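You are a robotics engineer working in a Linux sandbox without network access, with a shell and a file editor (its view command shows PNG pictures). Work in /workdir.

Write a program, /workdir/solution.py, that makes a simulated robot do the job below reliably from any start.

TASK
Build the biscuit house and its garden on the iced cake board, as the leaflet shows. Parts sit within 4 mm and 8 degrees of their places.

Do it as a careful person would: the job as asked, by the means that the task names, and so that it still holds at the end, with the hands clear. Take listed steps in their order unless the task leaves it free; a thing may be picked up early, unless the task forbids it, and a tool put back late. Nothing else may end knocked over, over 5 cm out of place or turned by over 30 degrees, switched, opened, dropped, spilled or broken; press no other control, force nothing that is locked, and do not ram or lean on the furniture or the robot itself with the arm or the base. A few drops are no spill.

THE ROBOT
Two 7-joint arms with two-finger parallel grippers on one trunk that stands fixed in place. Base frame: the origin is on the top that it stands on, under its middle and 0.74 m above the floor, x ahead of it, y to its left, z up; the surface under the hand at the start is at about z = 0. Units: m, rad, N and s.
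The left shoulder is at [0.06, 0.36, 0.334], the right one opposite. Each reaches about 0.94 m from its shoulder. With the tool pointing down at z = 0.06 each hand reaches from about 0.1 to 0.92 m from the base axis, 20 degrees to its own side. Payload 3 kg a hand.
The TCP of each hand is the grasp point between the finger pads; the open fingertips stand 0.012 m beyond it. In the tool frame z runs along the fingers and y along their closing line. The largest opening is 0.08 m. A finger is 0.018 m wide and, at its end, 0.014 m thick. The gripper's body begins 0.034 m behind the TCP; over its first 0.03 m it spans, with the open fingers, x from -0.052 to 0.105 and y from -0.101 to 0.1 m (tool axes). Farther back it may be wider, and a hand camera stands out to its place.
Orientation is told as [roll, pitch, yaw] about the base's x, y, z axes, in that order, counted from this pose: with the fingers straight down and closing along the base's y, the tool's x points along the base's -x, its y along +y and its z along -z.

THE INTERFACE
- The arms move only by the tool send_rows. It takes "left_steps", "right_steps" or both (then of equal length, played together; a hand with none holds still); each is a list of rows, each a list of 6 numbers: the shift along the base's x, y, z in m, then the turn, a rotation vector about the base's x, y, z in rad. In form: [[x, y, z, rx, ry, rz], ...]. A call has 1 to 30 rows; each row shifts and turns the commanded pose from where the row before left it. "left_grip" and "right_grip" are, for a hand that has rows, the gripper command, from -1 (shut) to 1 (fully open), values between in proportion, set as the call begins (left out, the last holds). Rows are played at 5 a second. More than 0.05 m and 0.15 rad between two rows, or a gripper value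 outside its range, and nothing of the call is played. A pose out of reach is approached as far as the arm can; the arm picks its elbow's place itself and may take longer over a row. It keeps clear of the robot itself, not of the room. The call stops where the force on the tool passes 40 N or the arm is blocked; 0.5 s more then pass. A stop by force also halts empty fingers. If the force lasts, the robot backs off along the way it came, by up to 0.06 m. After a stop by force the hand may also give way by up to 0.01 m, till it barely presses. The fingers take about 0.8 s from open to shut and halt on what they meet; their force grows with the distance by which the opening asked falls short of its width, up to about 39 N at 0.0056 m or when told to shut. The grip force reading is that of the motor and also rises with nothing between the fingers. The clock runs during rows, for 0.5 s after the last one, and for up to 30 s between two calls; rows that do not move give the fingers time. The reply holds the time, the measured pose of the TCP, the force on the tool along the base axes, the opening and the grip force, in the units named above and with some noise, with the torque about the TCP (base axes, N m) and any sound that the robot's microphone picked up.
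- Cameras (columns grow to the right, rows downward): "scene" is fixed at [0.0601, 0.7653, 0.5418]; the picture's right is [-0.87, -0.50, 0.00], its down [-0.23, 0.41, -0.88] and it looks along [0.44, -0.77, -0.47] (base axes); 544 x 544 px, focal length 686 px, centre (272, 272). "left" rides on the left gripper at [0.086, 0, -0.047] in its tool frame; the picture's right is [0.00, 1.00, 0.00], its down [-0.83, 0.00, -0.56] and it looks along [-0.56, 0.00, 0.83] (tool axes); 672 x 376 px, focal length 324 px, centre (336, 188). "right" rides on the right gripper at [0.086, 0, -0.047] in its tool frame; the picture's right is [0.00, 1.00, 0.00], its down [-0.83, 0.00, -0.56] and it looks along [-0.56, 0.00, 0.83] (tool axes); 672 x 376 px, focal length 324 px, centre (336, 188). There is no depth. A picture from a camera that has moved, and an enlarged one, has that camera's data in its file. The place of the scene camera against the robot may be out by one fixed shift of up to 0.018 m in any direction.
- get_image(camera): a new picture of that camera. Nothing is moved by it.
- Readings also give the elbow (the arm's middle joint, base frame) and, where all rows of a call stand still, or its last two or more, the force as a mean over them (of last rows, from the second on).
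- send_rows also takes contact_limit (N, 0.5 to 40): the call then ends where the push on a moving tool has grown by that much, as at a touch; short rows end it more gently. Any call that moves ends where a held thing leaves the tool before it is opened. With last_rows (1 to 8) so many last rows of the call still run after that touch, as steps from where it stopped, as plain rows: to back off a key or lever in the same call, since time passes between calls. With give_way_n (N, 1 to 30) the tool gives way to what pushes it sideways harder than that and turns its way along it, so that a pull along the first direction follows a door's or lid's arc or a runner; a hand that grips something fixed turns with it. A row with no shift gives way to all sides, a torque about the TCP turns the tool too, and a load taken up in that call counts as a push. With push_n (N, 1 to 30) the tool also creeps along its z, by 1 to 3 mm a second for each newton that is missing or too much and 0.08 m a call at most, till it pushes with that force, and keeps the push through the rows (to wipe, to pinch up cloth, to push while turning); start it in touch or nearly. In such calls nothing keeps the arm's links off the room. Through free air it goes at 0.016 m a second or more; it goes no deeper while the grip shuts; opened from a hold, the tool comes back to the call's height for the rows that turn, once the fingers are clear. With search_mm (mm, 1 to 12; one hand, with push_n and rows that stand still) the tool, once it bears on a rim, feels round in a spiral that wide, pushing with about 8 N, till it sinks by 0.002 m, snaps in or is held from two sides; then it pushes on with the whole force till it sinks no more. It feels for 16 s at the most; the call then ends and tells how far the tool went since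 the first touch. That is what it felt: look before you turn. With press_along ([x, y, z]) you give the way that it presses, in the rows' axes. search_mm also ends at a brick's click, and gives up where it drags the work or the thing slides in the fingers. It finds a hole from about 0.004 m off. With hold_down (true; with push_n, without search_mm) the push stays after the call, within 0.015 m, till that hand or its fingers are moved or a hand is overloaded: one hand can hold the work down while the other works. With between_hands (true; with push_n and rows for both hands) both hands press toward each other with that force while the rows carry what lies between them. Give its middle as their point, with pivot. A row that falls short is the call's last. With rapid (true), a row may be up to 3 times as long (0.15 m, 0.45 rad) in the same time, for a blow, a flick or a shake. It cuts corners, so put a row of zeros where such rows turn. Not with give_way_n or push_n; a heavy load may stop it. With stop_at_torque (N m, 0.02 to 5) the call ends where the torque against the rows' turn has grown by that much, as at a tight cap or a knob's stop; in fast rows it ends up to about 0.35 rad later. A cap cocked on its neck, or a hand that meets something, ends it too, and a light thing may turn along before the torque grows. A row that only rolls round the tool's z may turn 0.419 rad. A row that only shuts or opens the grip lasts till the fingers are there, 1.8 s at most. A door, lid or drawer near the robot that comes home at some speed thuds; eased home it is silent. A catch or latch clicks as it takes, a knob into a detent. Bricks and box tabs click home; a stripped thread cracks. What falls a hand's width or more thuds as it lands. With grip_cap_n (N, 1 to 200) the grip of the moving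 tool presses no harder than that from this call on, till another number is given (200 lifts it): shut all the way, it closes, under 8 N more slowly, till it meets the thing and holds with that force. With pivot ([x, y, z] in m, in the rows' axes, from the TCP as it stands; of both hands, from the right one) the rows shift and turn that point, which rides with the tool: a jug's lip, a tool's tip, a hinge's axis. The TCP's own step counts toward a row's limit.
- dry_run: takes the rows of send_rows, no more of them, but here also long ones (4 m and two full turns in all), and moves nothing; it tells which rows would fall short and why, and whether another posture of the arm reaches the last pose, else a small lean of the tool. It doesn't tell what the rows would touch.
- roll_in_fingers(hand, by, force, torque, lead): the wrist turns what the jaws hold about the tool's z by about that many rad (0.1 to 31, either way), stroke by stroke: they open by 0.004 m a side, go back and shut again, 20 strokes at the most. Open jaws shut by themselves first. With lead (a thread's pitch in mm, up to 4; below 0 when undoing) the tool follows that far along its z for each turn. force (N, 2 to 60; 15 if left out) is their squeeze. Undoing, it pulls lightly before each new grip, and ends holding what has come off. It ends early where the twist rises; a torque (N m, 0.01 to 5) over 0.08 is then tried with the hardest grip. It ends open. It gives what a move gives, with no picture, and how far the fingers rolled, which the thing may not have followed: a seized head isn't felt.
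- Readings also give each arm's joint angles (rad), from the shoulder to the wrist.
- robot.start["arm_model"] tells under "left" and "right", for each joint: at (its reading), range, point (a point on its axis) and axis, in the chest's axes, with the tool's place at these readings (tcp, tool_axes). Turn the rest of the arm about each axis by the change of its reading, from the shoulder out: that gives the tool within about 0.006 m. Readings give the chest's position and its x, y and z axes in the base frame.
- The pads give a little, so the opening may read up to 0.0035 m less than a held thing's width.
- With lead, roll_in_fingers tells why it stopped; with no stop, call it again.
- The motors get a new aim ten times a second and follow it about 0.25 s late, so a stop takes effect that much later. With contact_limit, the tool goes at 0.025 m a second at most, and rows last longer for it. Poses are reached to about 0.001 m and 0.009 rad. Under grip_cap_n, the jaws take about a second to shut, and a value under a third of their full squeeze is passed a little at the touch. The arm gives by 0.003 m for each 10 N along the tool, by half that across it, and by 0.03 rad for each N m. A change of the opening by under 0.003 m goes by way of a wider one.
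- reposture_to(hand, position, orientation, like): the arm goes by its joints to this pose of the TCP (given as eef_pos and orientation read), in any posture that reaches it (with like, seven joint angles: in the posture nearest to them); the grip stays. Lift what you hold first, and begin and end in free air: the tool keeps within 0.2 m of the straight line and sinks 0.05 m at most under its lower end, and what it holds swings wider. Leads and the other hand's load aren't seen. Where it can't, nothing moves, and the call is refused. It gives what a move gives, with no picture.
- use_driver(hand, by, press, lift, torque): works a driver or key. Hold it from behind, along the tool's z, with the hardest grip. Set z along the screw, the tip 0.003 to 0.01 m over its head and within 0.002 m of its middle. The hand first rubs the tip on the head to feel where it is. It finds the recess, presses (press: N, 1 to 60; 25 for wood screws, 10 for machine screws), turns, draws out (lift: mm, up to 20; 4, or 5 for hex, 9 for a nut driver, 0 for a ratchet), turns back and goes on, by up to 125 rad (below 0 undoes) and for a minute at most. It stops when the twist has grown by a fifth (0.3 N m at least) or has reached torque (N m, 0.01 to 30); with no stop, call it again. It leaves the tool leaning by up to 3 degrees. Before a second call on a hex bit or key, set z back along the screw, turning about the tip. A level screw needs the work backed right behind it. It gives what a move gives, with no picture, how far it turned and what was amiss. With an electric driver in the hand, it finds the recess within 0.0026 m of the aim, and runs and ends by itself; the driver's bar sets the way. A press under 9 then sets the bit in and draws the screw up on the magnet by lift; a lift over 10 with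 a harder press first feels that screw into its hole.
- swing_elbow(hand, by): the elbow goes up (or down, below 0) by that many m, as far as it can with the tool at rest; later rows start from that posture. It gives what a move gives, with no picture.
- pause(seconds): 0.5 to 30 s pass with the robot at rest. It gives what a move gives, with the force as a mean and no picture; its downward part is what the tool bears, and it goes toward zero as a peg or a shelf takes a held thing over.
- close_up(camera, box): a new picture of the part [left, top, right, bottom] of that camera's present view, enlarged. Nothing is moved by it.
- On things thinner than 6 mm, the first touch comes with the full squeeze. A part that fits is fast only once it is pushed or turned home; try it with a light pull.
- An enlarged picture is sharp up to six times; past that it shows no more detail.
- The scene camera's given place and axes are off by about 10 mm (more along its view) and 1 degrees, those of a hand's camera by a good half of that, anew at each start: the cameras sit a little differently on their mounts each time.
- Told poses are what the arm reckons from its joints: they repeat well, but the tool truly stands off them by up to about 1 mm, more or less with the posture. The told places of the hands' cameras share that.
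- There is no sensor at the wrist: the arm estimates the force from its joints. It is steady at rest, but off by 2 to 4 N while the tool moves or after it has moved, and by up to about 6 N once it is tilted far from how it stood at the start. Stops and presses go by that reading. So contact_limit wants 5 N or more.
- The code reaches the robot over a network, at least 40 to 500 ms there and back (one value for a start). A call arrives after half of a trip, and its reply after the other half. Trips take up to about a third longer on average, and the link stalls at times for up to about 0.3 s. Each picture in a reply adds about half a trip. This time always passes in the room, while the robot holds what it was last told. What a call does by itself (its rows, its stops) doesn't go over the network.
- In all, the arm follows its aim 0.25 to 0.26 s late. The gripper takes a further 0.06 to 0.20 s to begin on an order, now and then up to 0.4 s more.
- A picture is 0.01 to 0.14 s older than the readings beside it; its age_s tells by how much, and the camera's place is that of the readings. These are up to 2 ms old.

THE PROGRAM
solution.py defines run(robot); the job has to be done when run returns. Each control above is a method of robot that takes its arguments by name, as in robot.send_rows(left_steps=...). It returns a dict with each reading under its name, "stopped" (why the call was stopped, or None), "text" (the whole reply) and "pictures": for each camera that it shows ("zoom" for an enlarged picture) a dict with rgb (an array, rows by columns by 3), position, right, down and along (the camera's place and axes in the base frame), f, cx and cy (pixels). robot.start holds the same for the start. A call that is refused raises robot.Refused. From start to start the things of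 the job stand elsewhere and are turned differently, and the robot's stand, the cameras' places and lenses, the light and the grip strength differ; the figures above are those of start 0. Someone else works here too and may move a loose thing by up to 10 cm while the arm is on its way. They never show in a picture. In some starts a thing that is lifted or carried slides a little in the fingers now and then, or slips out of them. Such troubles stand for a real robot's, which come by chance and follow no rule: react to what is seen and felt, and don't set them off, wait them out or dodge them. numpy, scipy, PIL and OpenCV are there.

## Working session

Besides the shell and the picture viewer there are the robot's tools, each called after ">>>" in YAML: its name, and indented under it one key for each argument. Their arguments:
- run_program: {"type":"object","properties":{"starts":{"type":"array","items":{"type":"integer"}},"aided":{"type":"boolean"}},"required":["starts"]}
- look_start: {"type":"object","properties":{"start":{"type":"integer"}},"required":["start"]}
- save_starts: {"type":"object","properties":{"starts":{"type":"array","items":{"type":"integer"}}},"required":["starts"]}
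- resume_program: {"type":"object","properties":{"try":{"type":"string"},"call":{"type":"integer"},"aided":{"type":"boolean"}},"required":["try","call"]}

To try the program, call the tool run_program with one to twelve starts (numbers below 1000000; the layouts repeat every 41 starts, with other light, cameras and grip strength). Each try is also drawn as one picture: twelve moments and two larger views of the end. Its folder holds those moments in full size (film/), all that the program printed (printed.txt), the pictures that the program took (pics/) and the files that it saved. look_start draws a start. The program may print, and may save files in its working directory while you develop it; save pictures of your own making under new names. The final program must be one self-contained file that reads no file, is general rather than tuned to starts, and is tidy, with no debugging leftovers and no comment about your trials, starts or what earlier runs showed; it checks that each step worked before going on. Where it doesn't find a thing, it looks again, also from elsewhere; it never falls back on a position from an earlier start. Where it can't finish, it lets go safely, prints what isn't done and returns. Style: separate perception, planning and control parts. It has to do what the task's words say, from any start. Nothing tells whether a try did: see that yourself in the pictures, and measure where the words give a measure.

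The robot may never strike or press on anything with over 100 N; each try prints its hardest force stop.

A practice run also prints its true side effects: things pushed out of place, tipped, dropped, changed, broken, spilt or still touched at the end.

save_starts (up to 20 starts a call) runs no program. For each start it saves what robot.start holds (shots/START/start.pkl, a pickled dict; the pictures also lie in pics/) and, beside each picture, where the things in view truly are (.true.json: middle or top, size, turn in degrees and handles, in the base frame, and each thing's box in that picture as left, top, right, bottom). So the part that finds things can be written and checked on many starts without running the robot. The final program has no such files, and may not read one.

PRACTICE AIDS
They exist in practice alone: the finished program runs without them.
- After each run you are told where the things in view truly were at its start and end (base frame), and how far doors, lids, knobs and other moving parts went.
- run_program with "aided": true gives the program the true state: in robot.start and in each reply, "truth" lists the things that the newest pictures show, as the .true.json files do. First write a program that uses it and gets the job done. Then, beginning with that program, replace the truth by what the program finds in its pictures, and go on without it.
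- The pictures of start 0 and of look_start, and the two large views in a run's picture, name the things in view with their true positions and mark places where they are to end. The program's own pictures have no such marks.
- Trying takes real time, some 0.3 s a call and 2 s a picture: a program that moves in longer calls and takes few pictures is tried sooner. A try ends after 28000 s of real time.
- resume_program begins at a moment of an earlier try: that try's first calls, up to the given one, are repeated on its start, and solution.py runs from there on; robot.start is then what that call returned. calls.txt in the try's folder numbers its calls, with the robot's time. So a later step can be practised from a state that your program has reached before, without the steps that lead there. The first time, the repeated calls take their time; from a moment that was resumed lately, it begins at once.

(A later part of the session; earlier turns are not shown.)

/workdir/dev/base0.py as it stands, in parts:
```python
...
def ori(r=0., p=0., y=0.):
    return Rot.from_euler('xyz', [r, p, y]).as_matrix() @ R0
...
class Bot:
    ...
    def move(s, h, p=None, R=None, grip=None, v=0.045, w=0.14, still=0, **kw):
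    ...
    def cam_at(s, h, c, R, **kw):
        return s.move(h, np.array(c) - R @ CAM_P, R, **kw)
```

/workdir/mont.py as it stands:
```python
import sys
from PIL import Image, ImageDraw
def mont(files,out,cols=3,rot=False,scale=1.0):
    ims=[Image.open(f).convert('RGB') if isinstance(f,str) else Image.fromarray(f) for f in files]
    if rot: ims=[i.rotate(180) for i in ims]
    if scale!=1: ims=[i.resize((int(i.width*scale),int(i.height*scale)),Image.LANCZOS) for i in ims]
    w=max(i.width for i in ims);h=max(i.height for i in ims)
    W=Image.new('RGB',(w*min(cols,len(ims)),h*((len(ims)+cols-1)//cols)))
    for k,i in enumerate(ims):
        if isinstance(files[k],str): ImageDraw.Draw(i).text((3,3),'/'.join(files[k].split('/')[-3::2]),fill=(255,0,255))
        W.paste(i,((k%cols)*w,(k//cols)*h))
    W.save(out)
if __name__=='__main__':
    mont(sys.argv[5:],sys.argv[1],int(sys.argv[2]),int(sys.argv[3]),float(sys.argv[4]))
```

View /tmp/a.png

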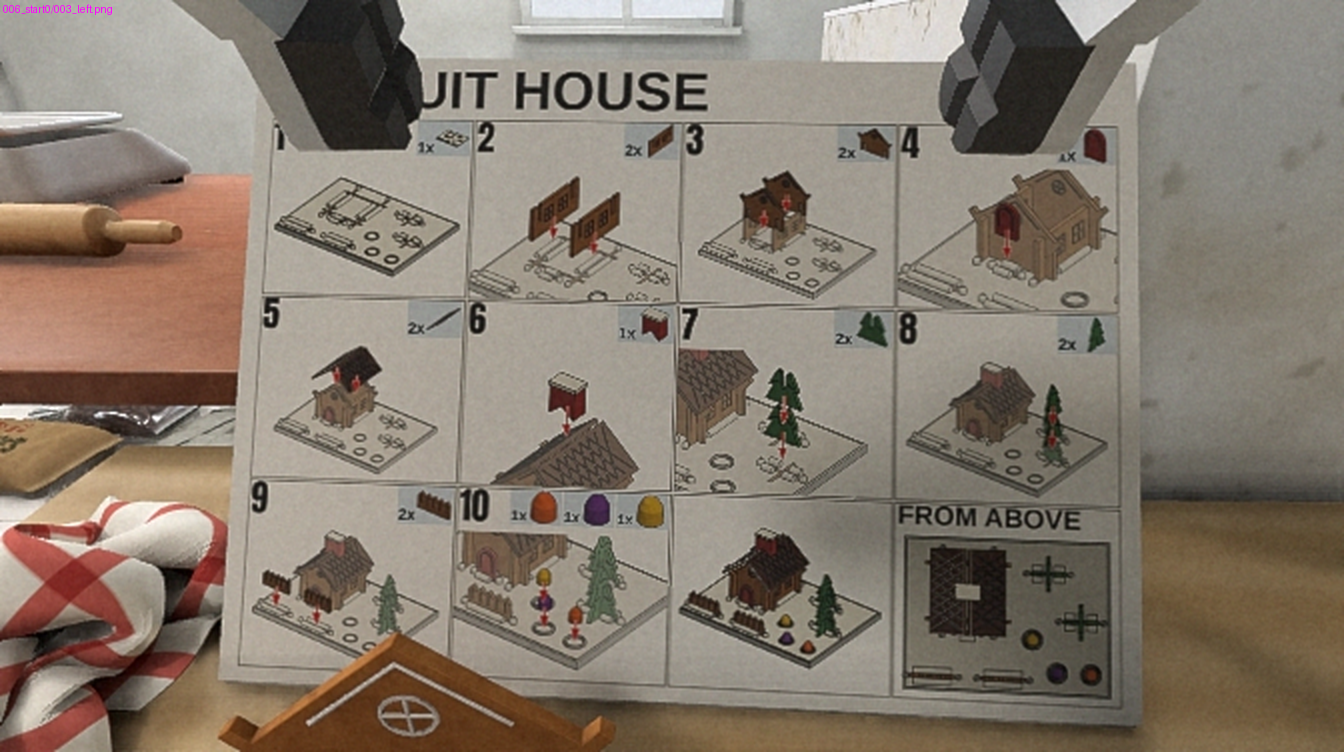

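View /tmp/b.png

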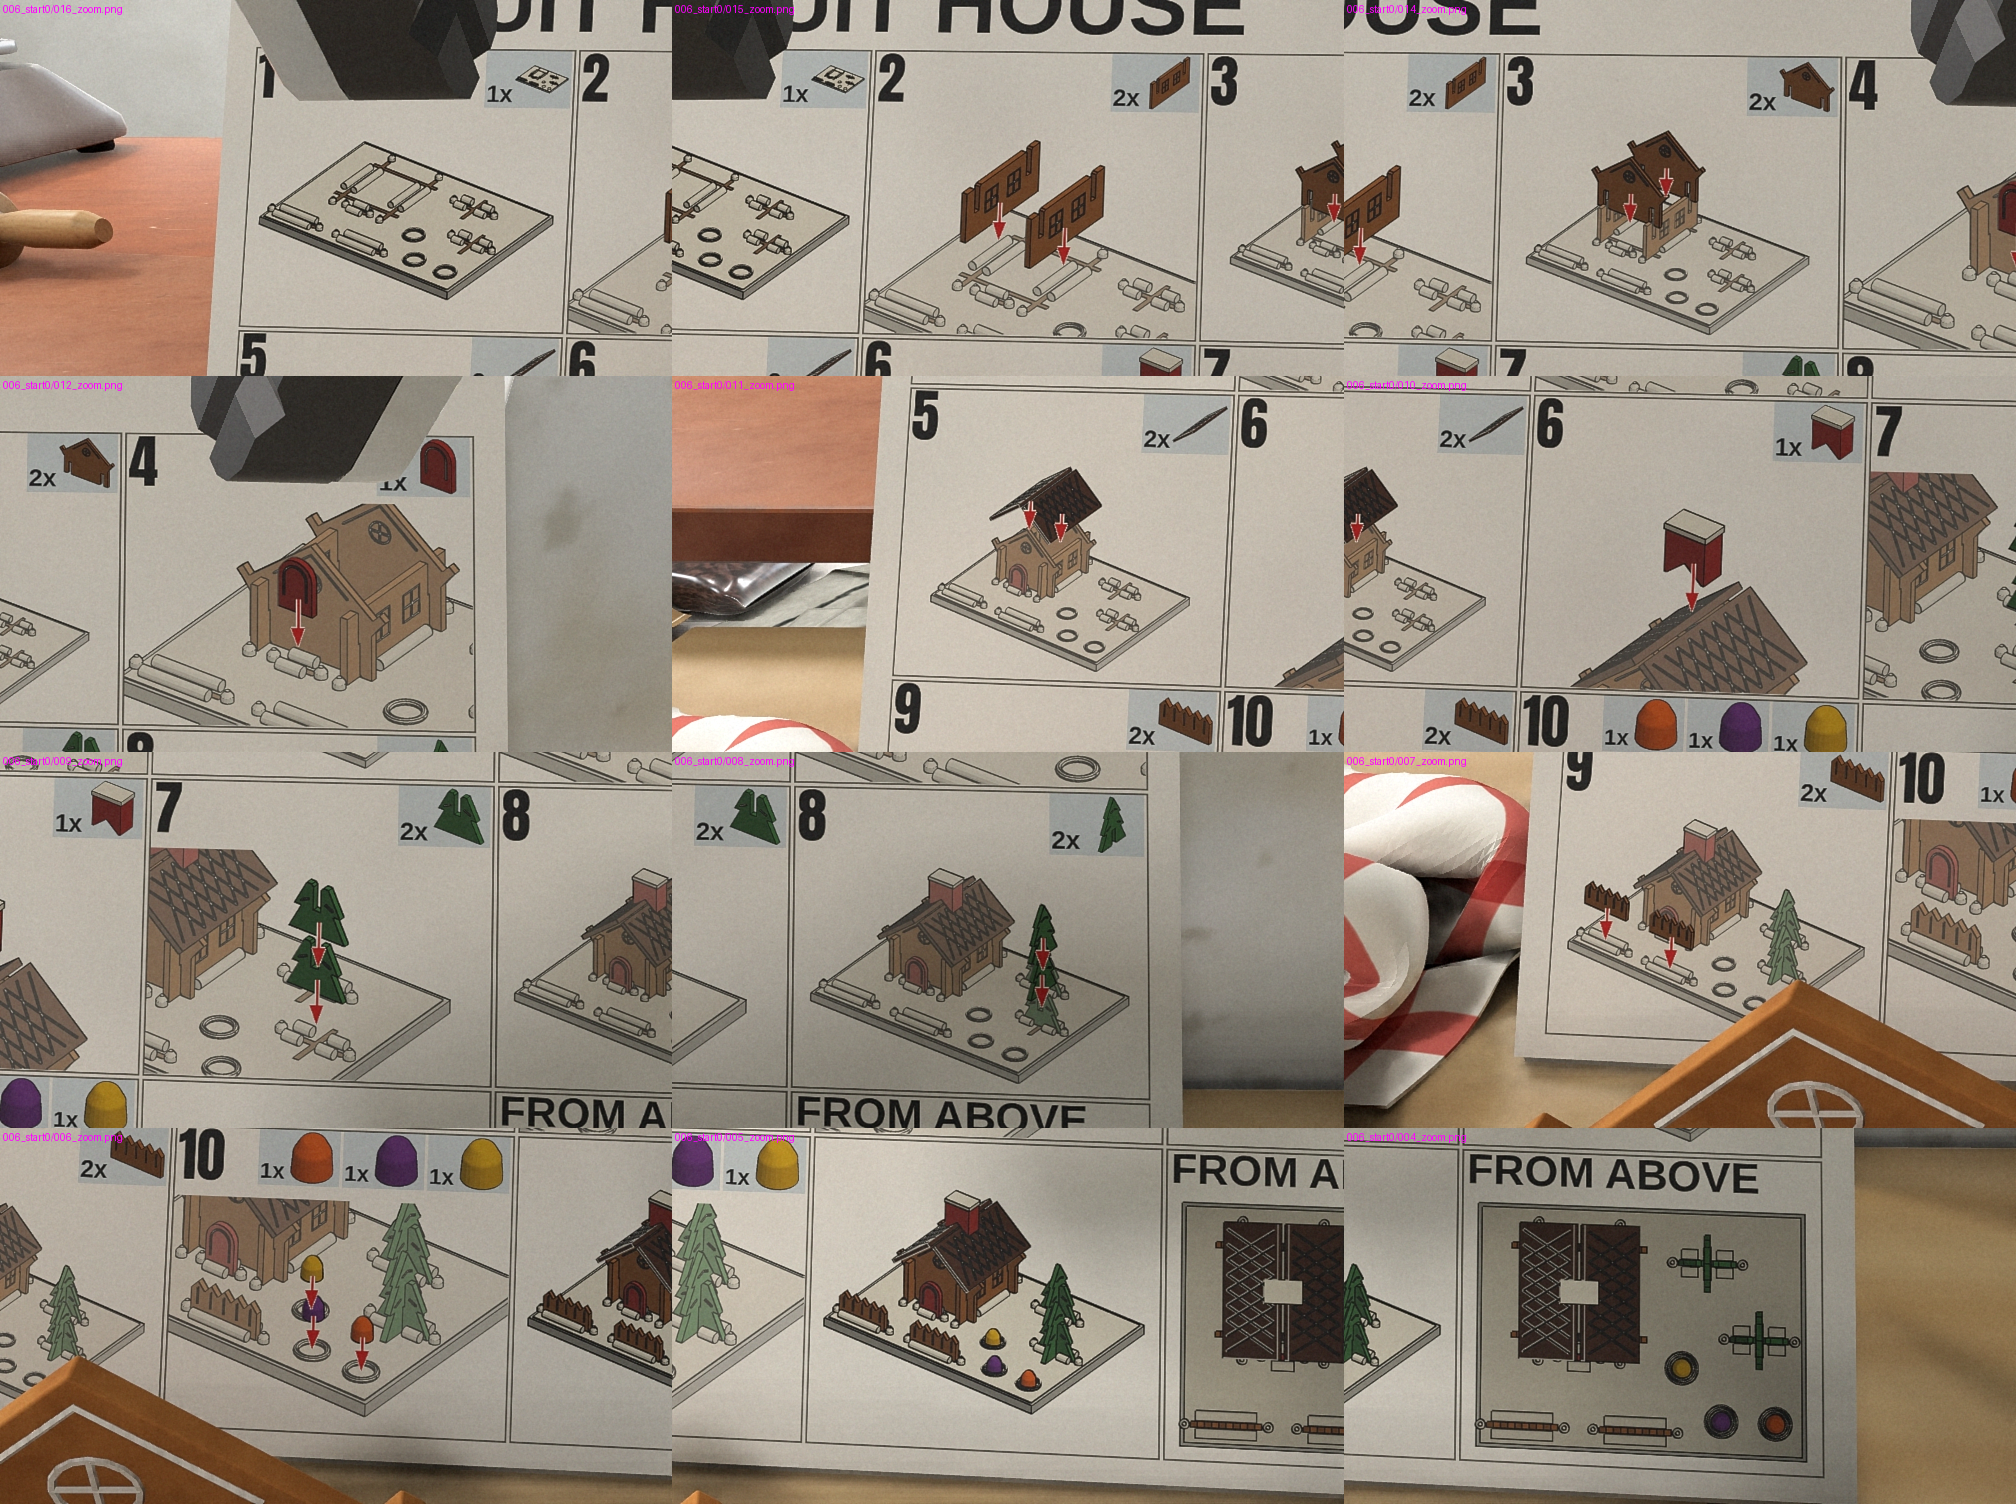

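```bash
cd /workdir; cat >> dev/base0.py <<'E'
    def snap(s, cam, tag, box=None):
        o = s.r.get_image(camera=cam) if box is None else s.r.close_up(camera=cam, box=[float(b) for b in box])
        p = dict(o['pictures'][cam if box is None else 'zoom']); p['cam'] = cam; p['box'] = box
        p['read'] = {k: v for k, v in s.last.items() if k not in ('pictures', 'text', 'truth', 'arm_model')}
        p['truth'] = o.get('truth')
        pickle.dump(p, open(tag + '.pkl', 'wb'))
        return p
    def zoom_at(s, cam, tag, pic, X, k):
        d = np.array(X) - pic['position']; z = d @ pic['along']
        u = pic['cx'] + pic['f'] * (d @ pic['right']) / z; v = pic['cy'] + pic['f'] * (d @ pic['down']) / z
        H, W = pic['rgb'].shape[:2]; w = W / k; h = H / k
        l = np.clip(u - w / 2, 0, W - w); t = np.clip(v - h / 2, 0, H - h)
        return s.snap(cam, tag, [l, t, l + w, t + h])
    def look(s, h, X, dist, R, **kw):
        along = R @ np.array([-0.562, 0, 0.827])
        return s.cam_at(h, np.array(X) - dist * along, R, **kw)
E
cat dev/base0.py - > solution.py <<'E'
def run(robot):
    b = Bot(robot)
    C = np.array([0.355, -0.004, 0.022])
    b.move('right', [0.35, -0.40, 0.33])
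    k = 0
    for yaw, pitch, dist in [(0, 0.5, 0.3), (0, 0, 0.28), (-0.8, 0.1, 0.28), (-1.57, 0, 0.28), (-1.57, 0.5, 0.3), (0.8, 0.2, 0.3), (1.57, 0.2, 0.3)]:
        o = b.look('left', C + [0.03, 0, 0], dist, ori(0, pitch, yaw)); print(o['left_eef_pos'], o['left_orientation'], o['left_joint angles'])
        p = b.snap('left', f'cal{k}')
        b.zoom_at('left', f'cal{k}a', p, [0.39, 0.07, 0.022], 2.2)
        b.zoom_at('left', f'cal{k}b', p, [0.39, -0.08, 0.022], 2.2)
        k += 1
    b.look('left', C + [0.03, 0, 0], 0.3, ori(0, 0.55, 0))
    k = 0
    for x in (0.275, 0.355, 0.435):
        for y in (0.08, -0.08):
            b.look('left', [x, y, 0.022], 0.25, ori(0, 0.59, 0))
            b.snap('left', f'top{k}', [336 - 120, 188 - 67, 336 + 120, 188 + 67]); k += 1
    b.look('left', [0.39, 0.07, 0.025], 0.2, ori(0, -0.3, 0))
    p = b.snap('left', 'low0')
    b.zoom_at('left', 'low0a', p, [0.35, 0.07, 0.025], 3)
    b.look('left', [0.35, 0.28, 0.03], 0.35, ori(0, 0, -1.57))
    p = b.snap('left', 'rack0')
    b.zoom_at('left', 'rack0a', p, [0.263, 0.32, 0.025], 5)
    b.zoom_at('left', 'rack0b', p, [0.42, 0.32, 0.045], 4)
    b.move('left', [0.35, 0.12, 0.25], ori(0, 0, 0), grip=-0.5)
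    b.look('right', [0.35, 0.12, 0.28], 0.3, ori(0, -0.97, 1.57))
    p = b.snap('right', 'hand0')
    b.zoom_at('right', 'hand0a', p, [0.35, 0.12, 0.27], 4)
    b.move('left', None, ori(0, 0, -1.57))
    p = b.snap('right', 'hand1')
    b.zoom_at('right', 'hand1a', p, [0.35, 0.12, 0.27], 4)
    b.look('right', [0.39, -0.29, 0.03], 0.3, ori(0, -0.1, 0))
    p = b.snap('right', 'rack1')
    b.zoom_at('right', 'rack1a', p, [0.33, -0.26, 0.03], 4)
    b.zoom_at('right', 'rack1b', p, [0.45, -0.36, 0.04], 4)
    b.look('right', [0.2, -0.2, 0.0], 0.3, ori(0, 0.6, 0.3))
    p = b.snap('right', 'near')
    b.zoom_at('right', 'neara', p, [0.18, -0.18, 0.02], 4)
E
```

```text
(no output)
```

>>> run_program:
  starts: [0]
  aided: true

```text
start 0: the program ran to its end; ended at 58 s after 63 calls; force stops 1, the hardest at 40 N; side effects: none; picture: runs/007_start0/film.png
truly, at the start (base frame, m): biscuit wall middle [0.24, 0.285, 0.039], turned -90.0 degrees; biscuit roof middle [0.332, 0.285, 0.045], turned -90.0 degrees; biscuit gable middle [0.424, 0.285, 0.06], turned -90.0 degrees; biscuit fence middle [0.36, -0.24, 0.027], turned -90.0 degrees; short tree half middle [0.415, -0.24, 0.034], turned -90.0 degrees; tall tree half middle [0.47, -0.24, 0.048], turned -90.0 degrees; biscuit wall middle [0.286, 0.285, 0.039], turned -90.0 degrees; biscuit roof middle [0.378, 0.285, 0.045], turned -90.0 degrees; biscuit gable middle [0.47, 0.285, 0.06], turned -90.0 degrees; biscuit fence middle [0.36, -0.345, 0.027], turned -90.0 degrees; short tree half middle [0.415, -0.345, 0.034], turned -90.0 degrees; tall tree half middle [0.47, -0.345, 0.048], turned -90.0 degrees; biscuit door middle [0.305, -0.24, 0.032], turned -90.0 degrees; purple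 gumdrop middle [0.507, -0.389, 0.01], turned 66.0 degrees; orange gumdrop middle [0.496, -0.431, 0.01], turned -63.0 degrees; biscuit house leaflet middle [0.622, 0.198, 0.133], turned -93.0 degrees
truly, at the end (base frame, m): biscuit wall middle [0.24, 0.285, 0.039], turned -90.0 degrees; biscuit roof middle [0.332, 0.285, 0.045], turned -90.0 degrees; biscuit gable middle [0.424, 0.285, 0.06], turned -90.0 degrees; biscuit fence middle [0.36, -0.24, 0.027], turned -90.0 degrees; short tree half middle [0.415, -0.24, 0.034], turned -90.0 degrees; tall tree half middle [0.47, -0.24, 0.048], turned -90.0 degrees; biscuit wall middle [0.286, 0.285, 0.039], turned -90.0 degrees; biscuit roof middle [0.378, 0.285, 0.045], turned -90.0 degrees; biscuit gable middle [0.47, 0.285, 0.06], turned -90.0 degrees; biscuit fence middle [0.36, -0.345, 0.027], turned -90.0 degrees; short tree half middle [0.415, -0.345, 0.034], turned -90.0 degrees; tall tree half middle [0.47, -0.345, 0.048], turned -90.0 degrees; biscuit door middle [0.305, -0.24, 0.032], turned -90.0 degrees; biscuit chimney middle [0.17, -0.22, 0.021], turned -153.0 degrees; yellow gumdrop middle [0.194, -0.137, 0.01], turned -126.0 degrees; purple gumdrop middle [0.507, -0.389, 0.01], turned 66.0 degrees
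STOP stopped in row 2 (right hand): the force on the tool passed its limit at 40 N (the readings are from after the stop); the commanded pose is now the measured one
[0.4091, -0.0042, 0.2378] [0.002, 0.496, 0.0] [0.541, 0.201, 0.162, 2.037, 0.29, 1.306, 0.572]
[0.3133, -0.003, 0.2067] [-0.008, 0.005, 0.0] [0.668, -0.119, 0.295, 2.566, 0.068, 0.686, 0.909]
[0.3483, 0.0333, 0.2124] [0.004, 0.096, -0.806] [0.656, -0.105, 0.194, 2.512, 0.026, 0.829, 0.021]
[0.3853, 0.0671, 0.2063] [0.003, 0.003, -1.571] [0.646, -0.126, 0.089, 2.58, 0.009, 0.688, -0.841]
[0.3848, -0.0277, 0.2384] [0.0, 0.501, -1.557] [0.757, 0.232, 0.229, 1.991, -0.319, 1.372, -0.431]
[0.3552, -0.0333, 0.2355] [-0.002, 0.199, 0.797] [0.728, -0.038, 0.152, 2.395, 0.29, 0.784, 1.471]
[0.386, -0.0452, 0.2353] [0.005, 0.201, 1.571] [-0.764, -0.881, 1.494, 2.299, 1.199, 1.161, 1.656]
```

```bash
cd /workdir; python3 mont.py /tmp/a.png 3 0 1.2 shots/{21,16,23,39,40,31}/pics/000_scene.png; cat > pk.py <<'E'
import sys,pickle
from mont import mont
d=sys.argv[5]
mont([pickle.load(open(f'{d}/{t}.pkl','rb'))['rgb'] for t in sys.argv[6:]],sys.argv[1],int(sys.argv[2]),int(sys.argv[3]),float(sys.argv[4]))
E
python3 pk.py /tmp/b.png 3 1 1 runs/007_start0 low0 low0a rack0 rack0a rack0b hand0 hand0a hand1 hand1a rack1a rack1b neara
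```

```text
(no output)
```

View /tmp/a.png

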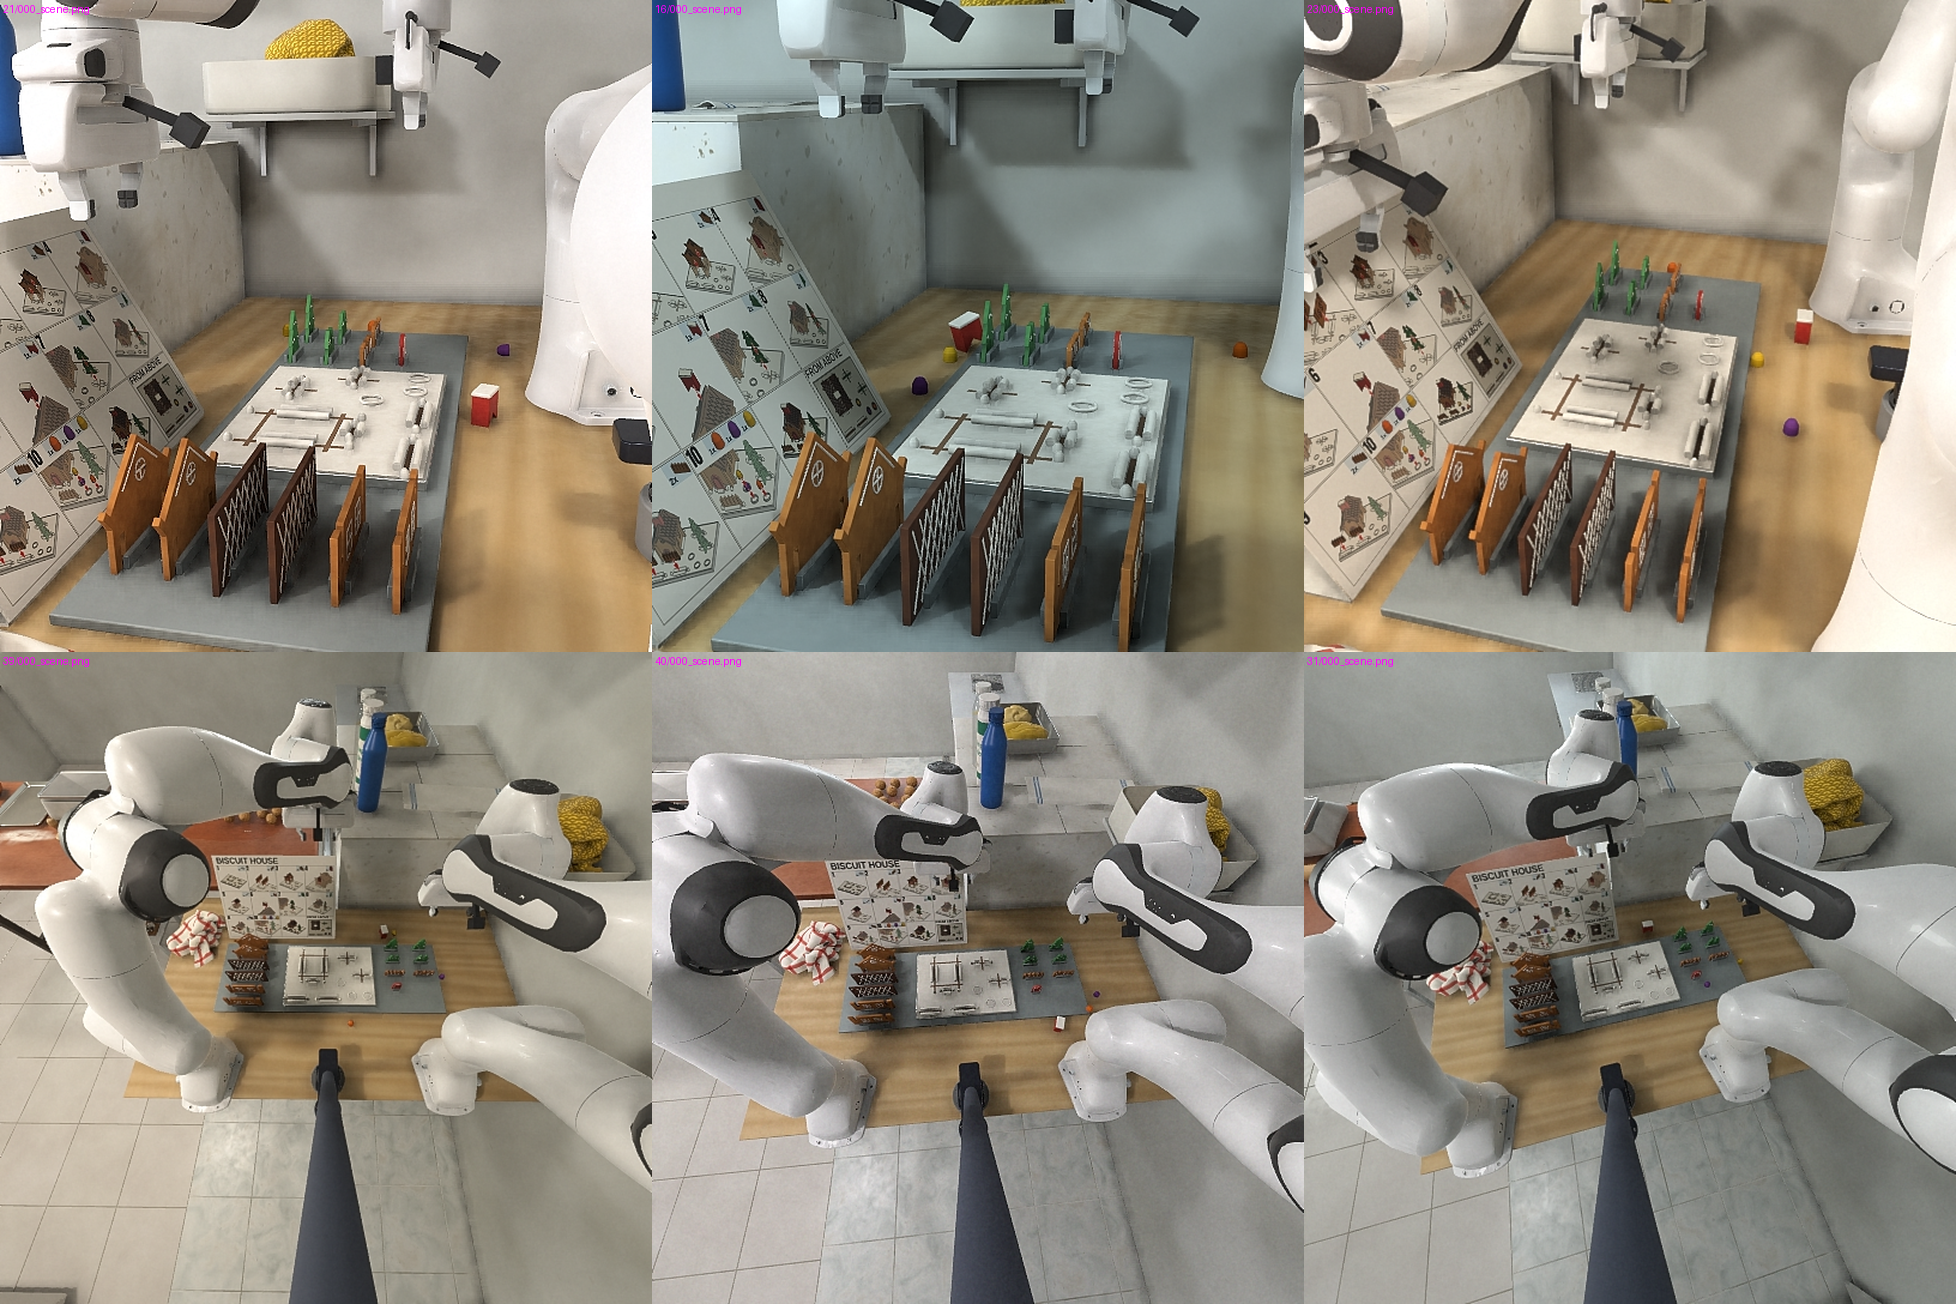

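View /tmp/b.png

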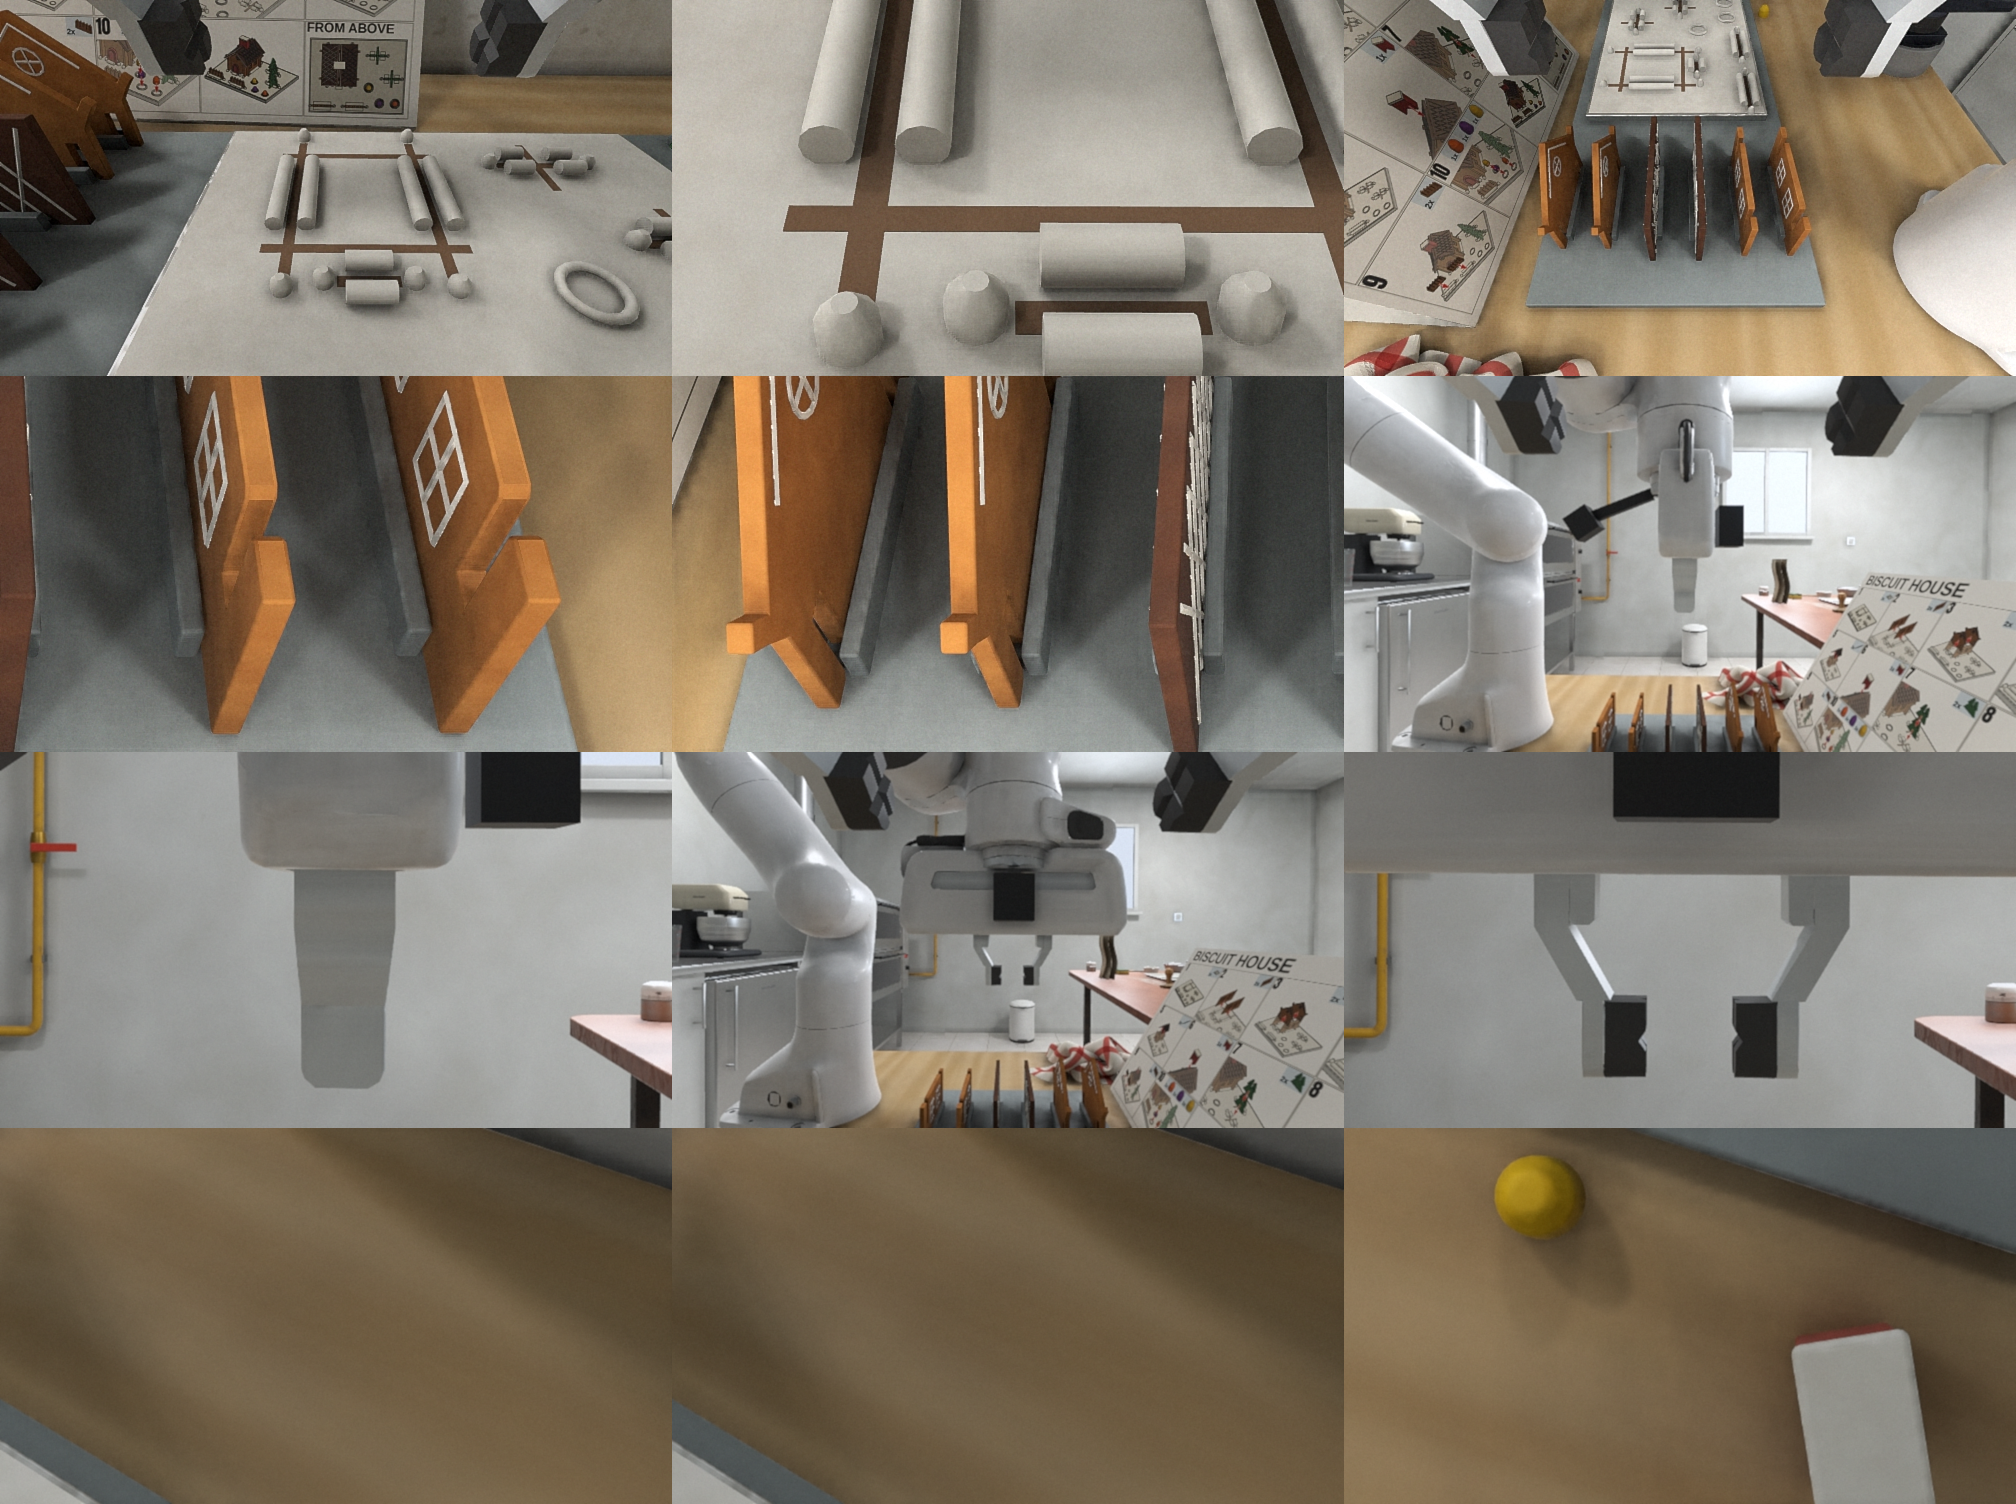

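```bash
cd /workdir; python3 pk.py /tmp/b.png 2 1 1.3 runs/007_start0 top4 top5 top2 top3 top0 top1; python3 -c "
import pickle
for t in ['hand1','rack1','near']:
    p=pickle.load(open(f'runs/007_start0/{t}.pkl','rb')); print({k:v for k,v in p['read'].items() if k.startswith('right')or k=='stopped'})
"
```

```text
{'stopped': None, 'right_eef_pos': [0.3497, -0.0921, 0.3254], 'right_orientation': [-0.003, -0.972, 1.578], 'right_ft_force': [0.2, 1.3, 2.6], 'right_ft_torque': [-0.09, -0.06, 0.08], 'right_gripper_width': 0.08, 'right_finger_force': 0.1, 'right_joint angles': [1.325, -0.887, -0.801, 2.936, 0.576, 0.36, -1.508], 'right_elbow': [0.0671, -0.577, 0.578], "right joints allow a turn about the tool's z of": [4.014, -3.316]}
{'stopped': None, 'right_eef_pos': [0.3274, -0.1682, 0.2851], 'right_orientation': [0.216, -0.633, 0.848], 'right_ft_force': [-0.1, 0.9, 2.5], 'right_ft_torque': [-0.12, -0.07, 0.17], 'right_gripper_width': 0.08, 'right_finger_force': 0.1, 'right_joint angles': [-0.501, -1.449, 0.913, 3.033, 1.569, 1.555, -1.358], 'right_elbow': [-0.178, -0.1551, 0.4229], "right joints allow a turn about the tool's z of": [3.316, -2.269], 'right hand out of reach, approached as far as the arm can': 'row 6 (row 6: joint 4 at its end (1 is at the shoulder); short by 0.019 m and 0.14 rad)'}
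{'stopped': None, 'right_eef_pos': [0.243, -0.1859, 0.2135], 'right_orientation': [-0.007, 0.602, 0.3], 'right_ft_force': [-0.8, 1.5, 3.9], 'right_ft_torque': [-0.11, -0.12, -0.11], 'right_gripper_width': 0.08, 'right_finger_force': 0.1, 'right_joint angles': [-0.688, -1.175, 1.285, 2.656, 0.836, 1.873, -0.527], 'right_elbow': [-0.1081, -0.119, 0.4768], "right joints allow a turn about the tool's z of": [0.175, -3.665], 'right hand out of reach, approached as far as the arm can': 'row 6 (row 6: joint 4 at its end (1 is at the shoulder); short by 0.019 m and 0.14 rad)'}
```

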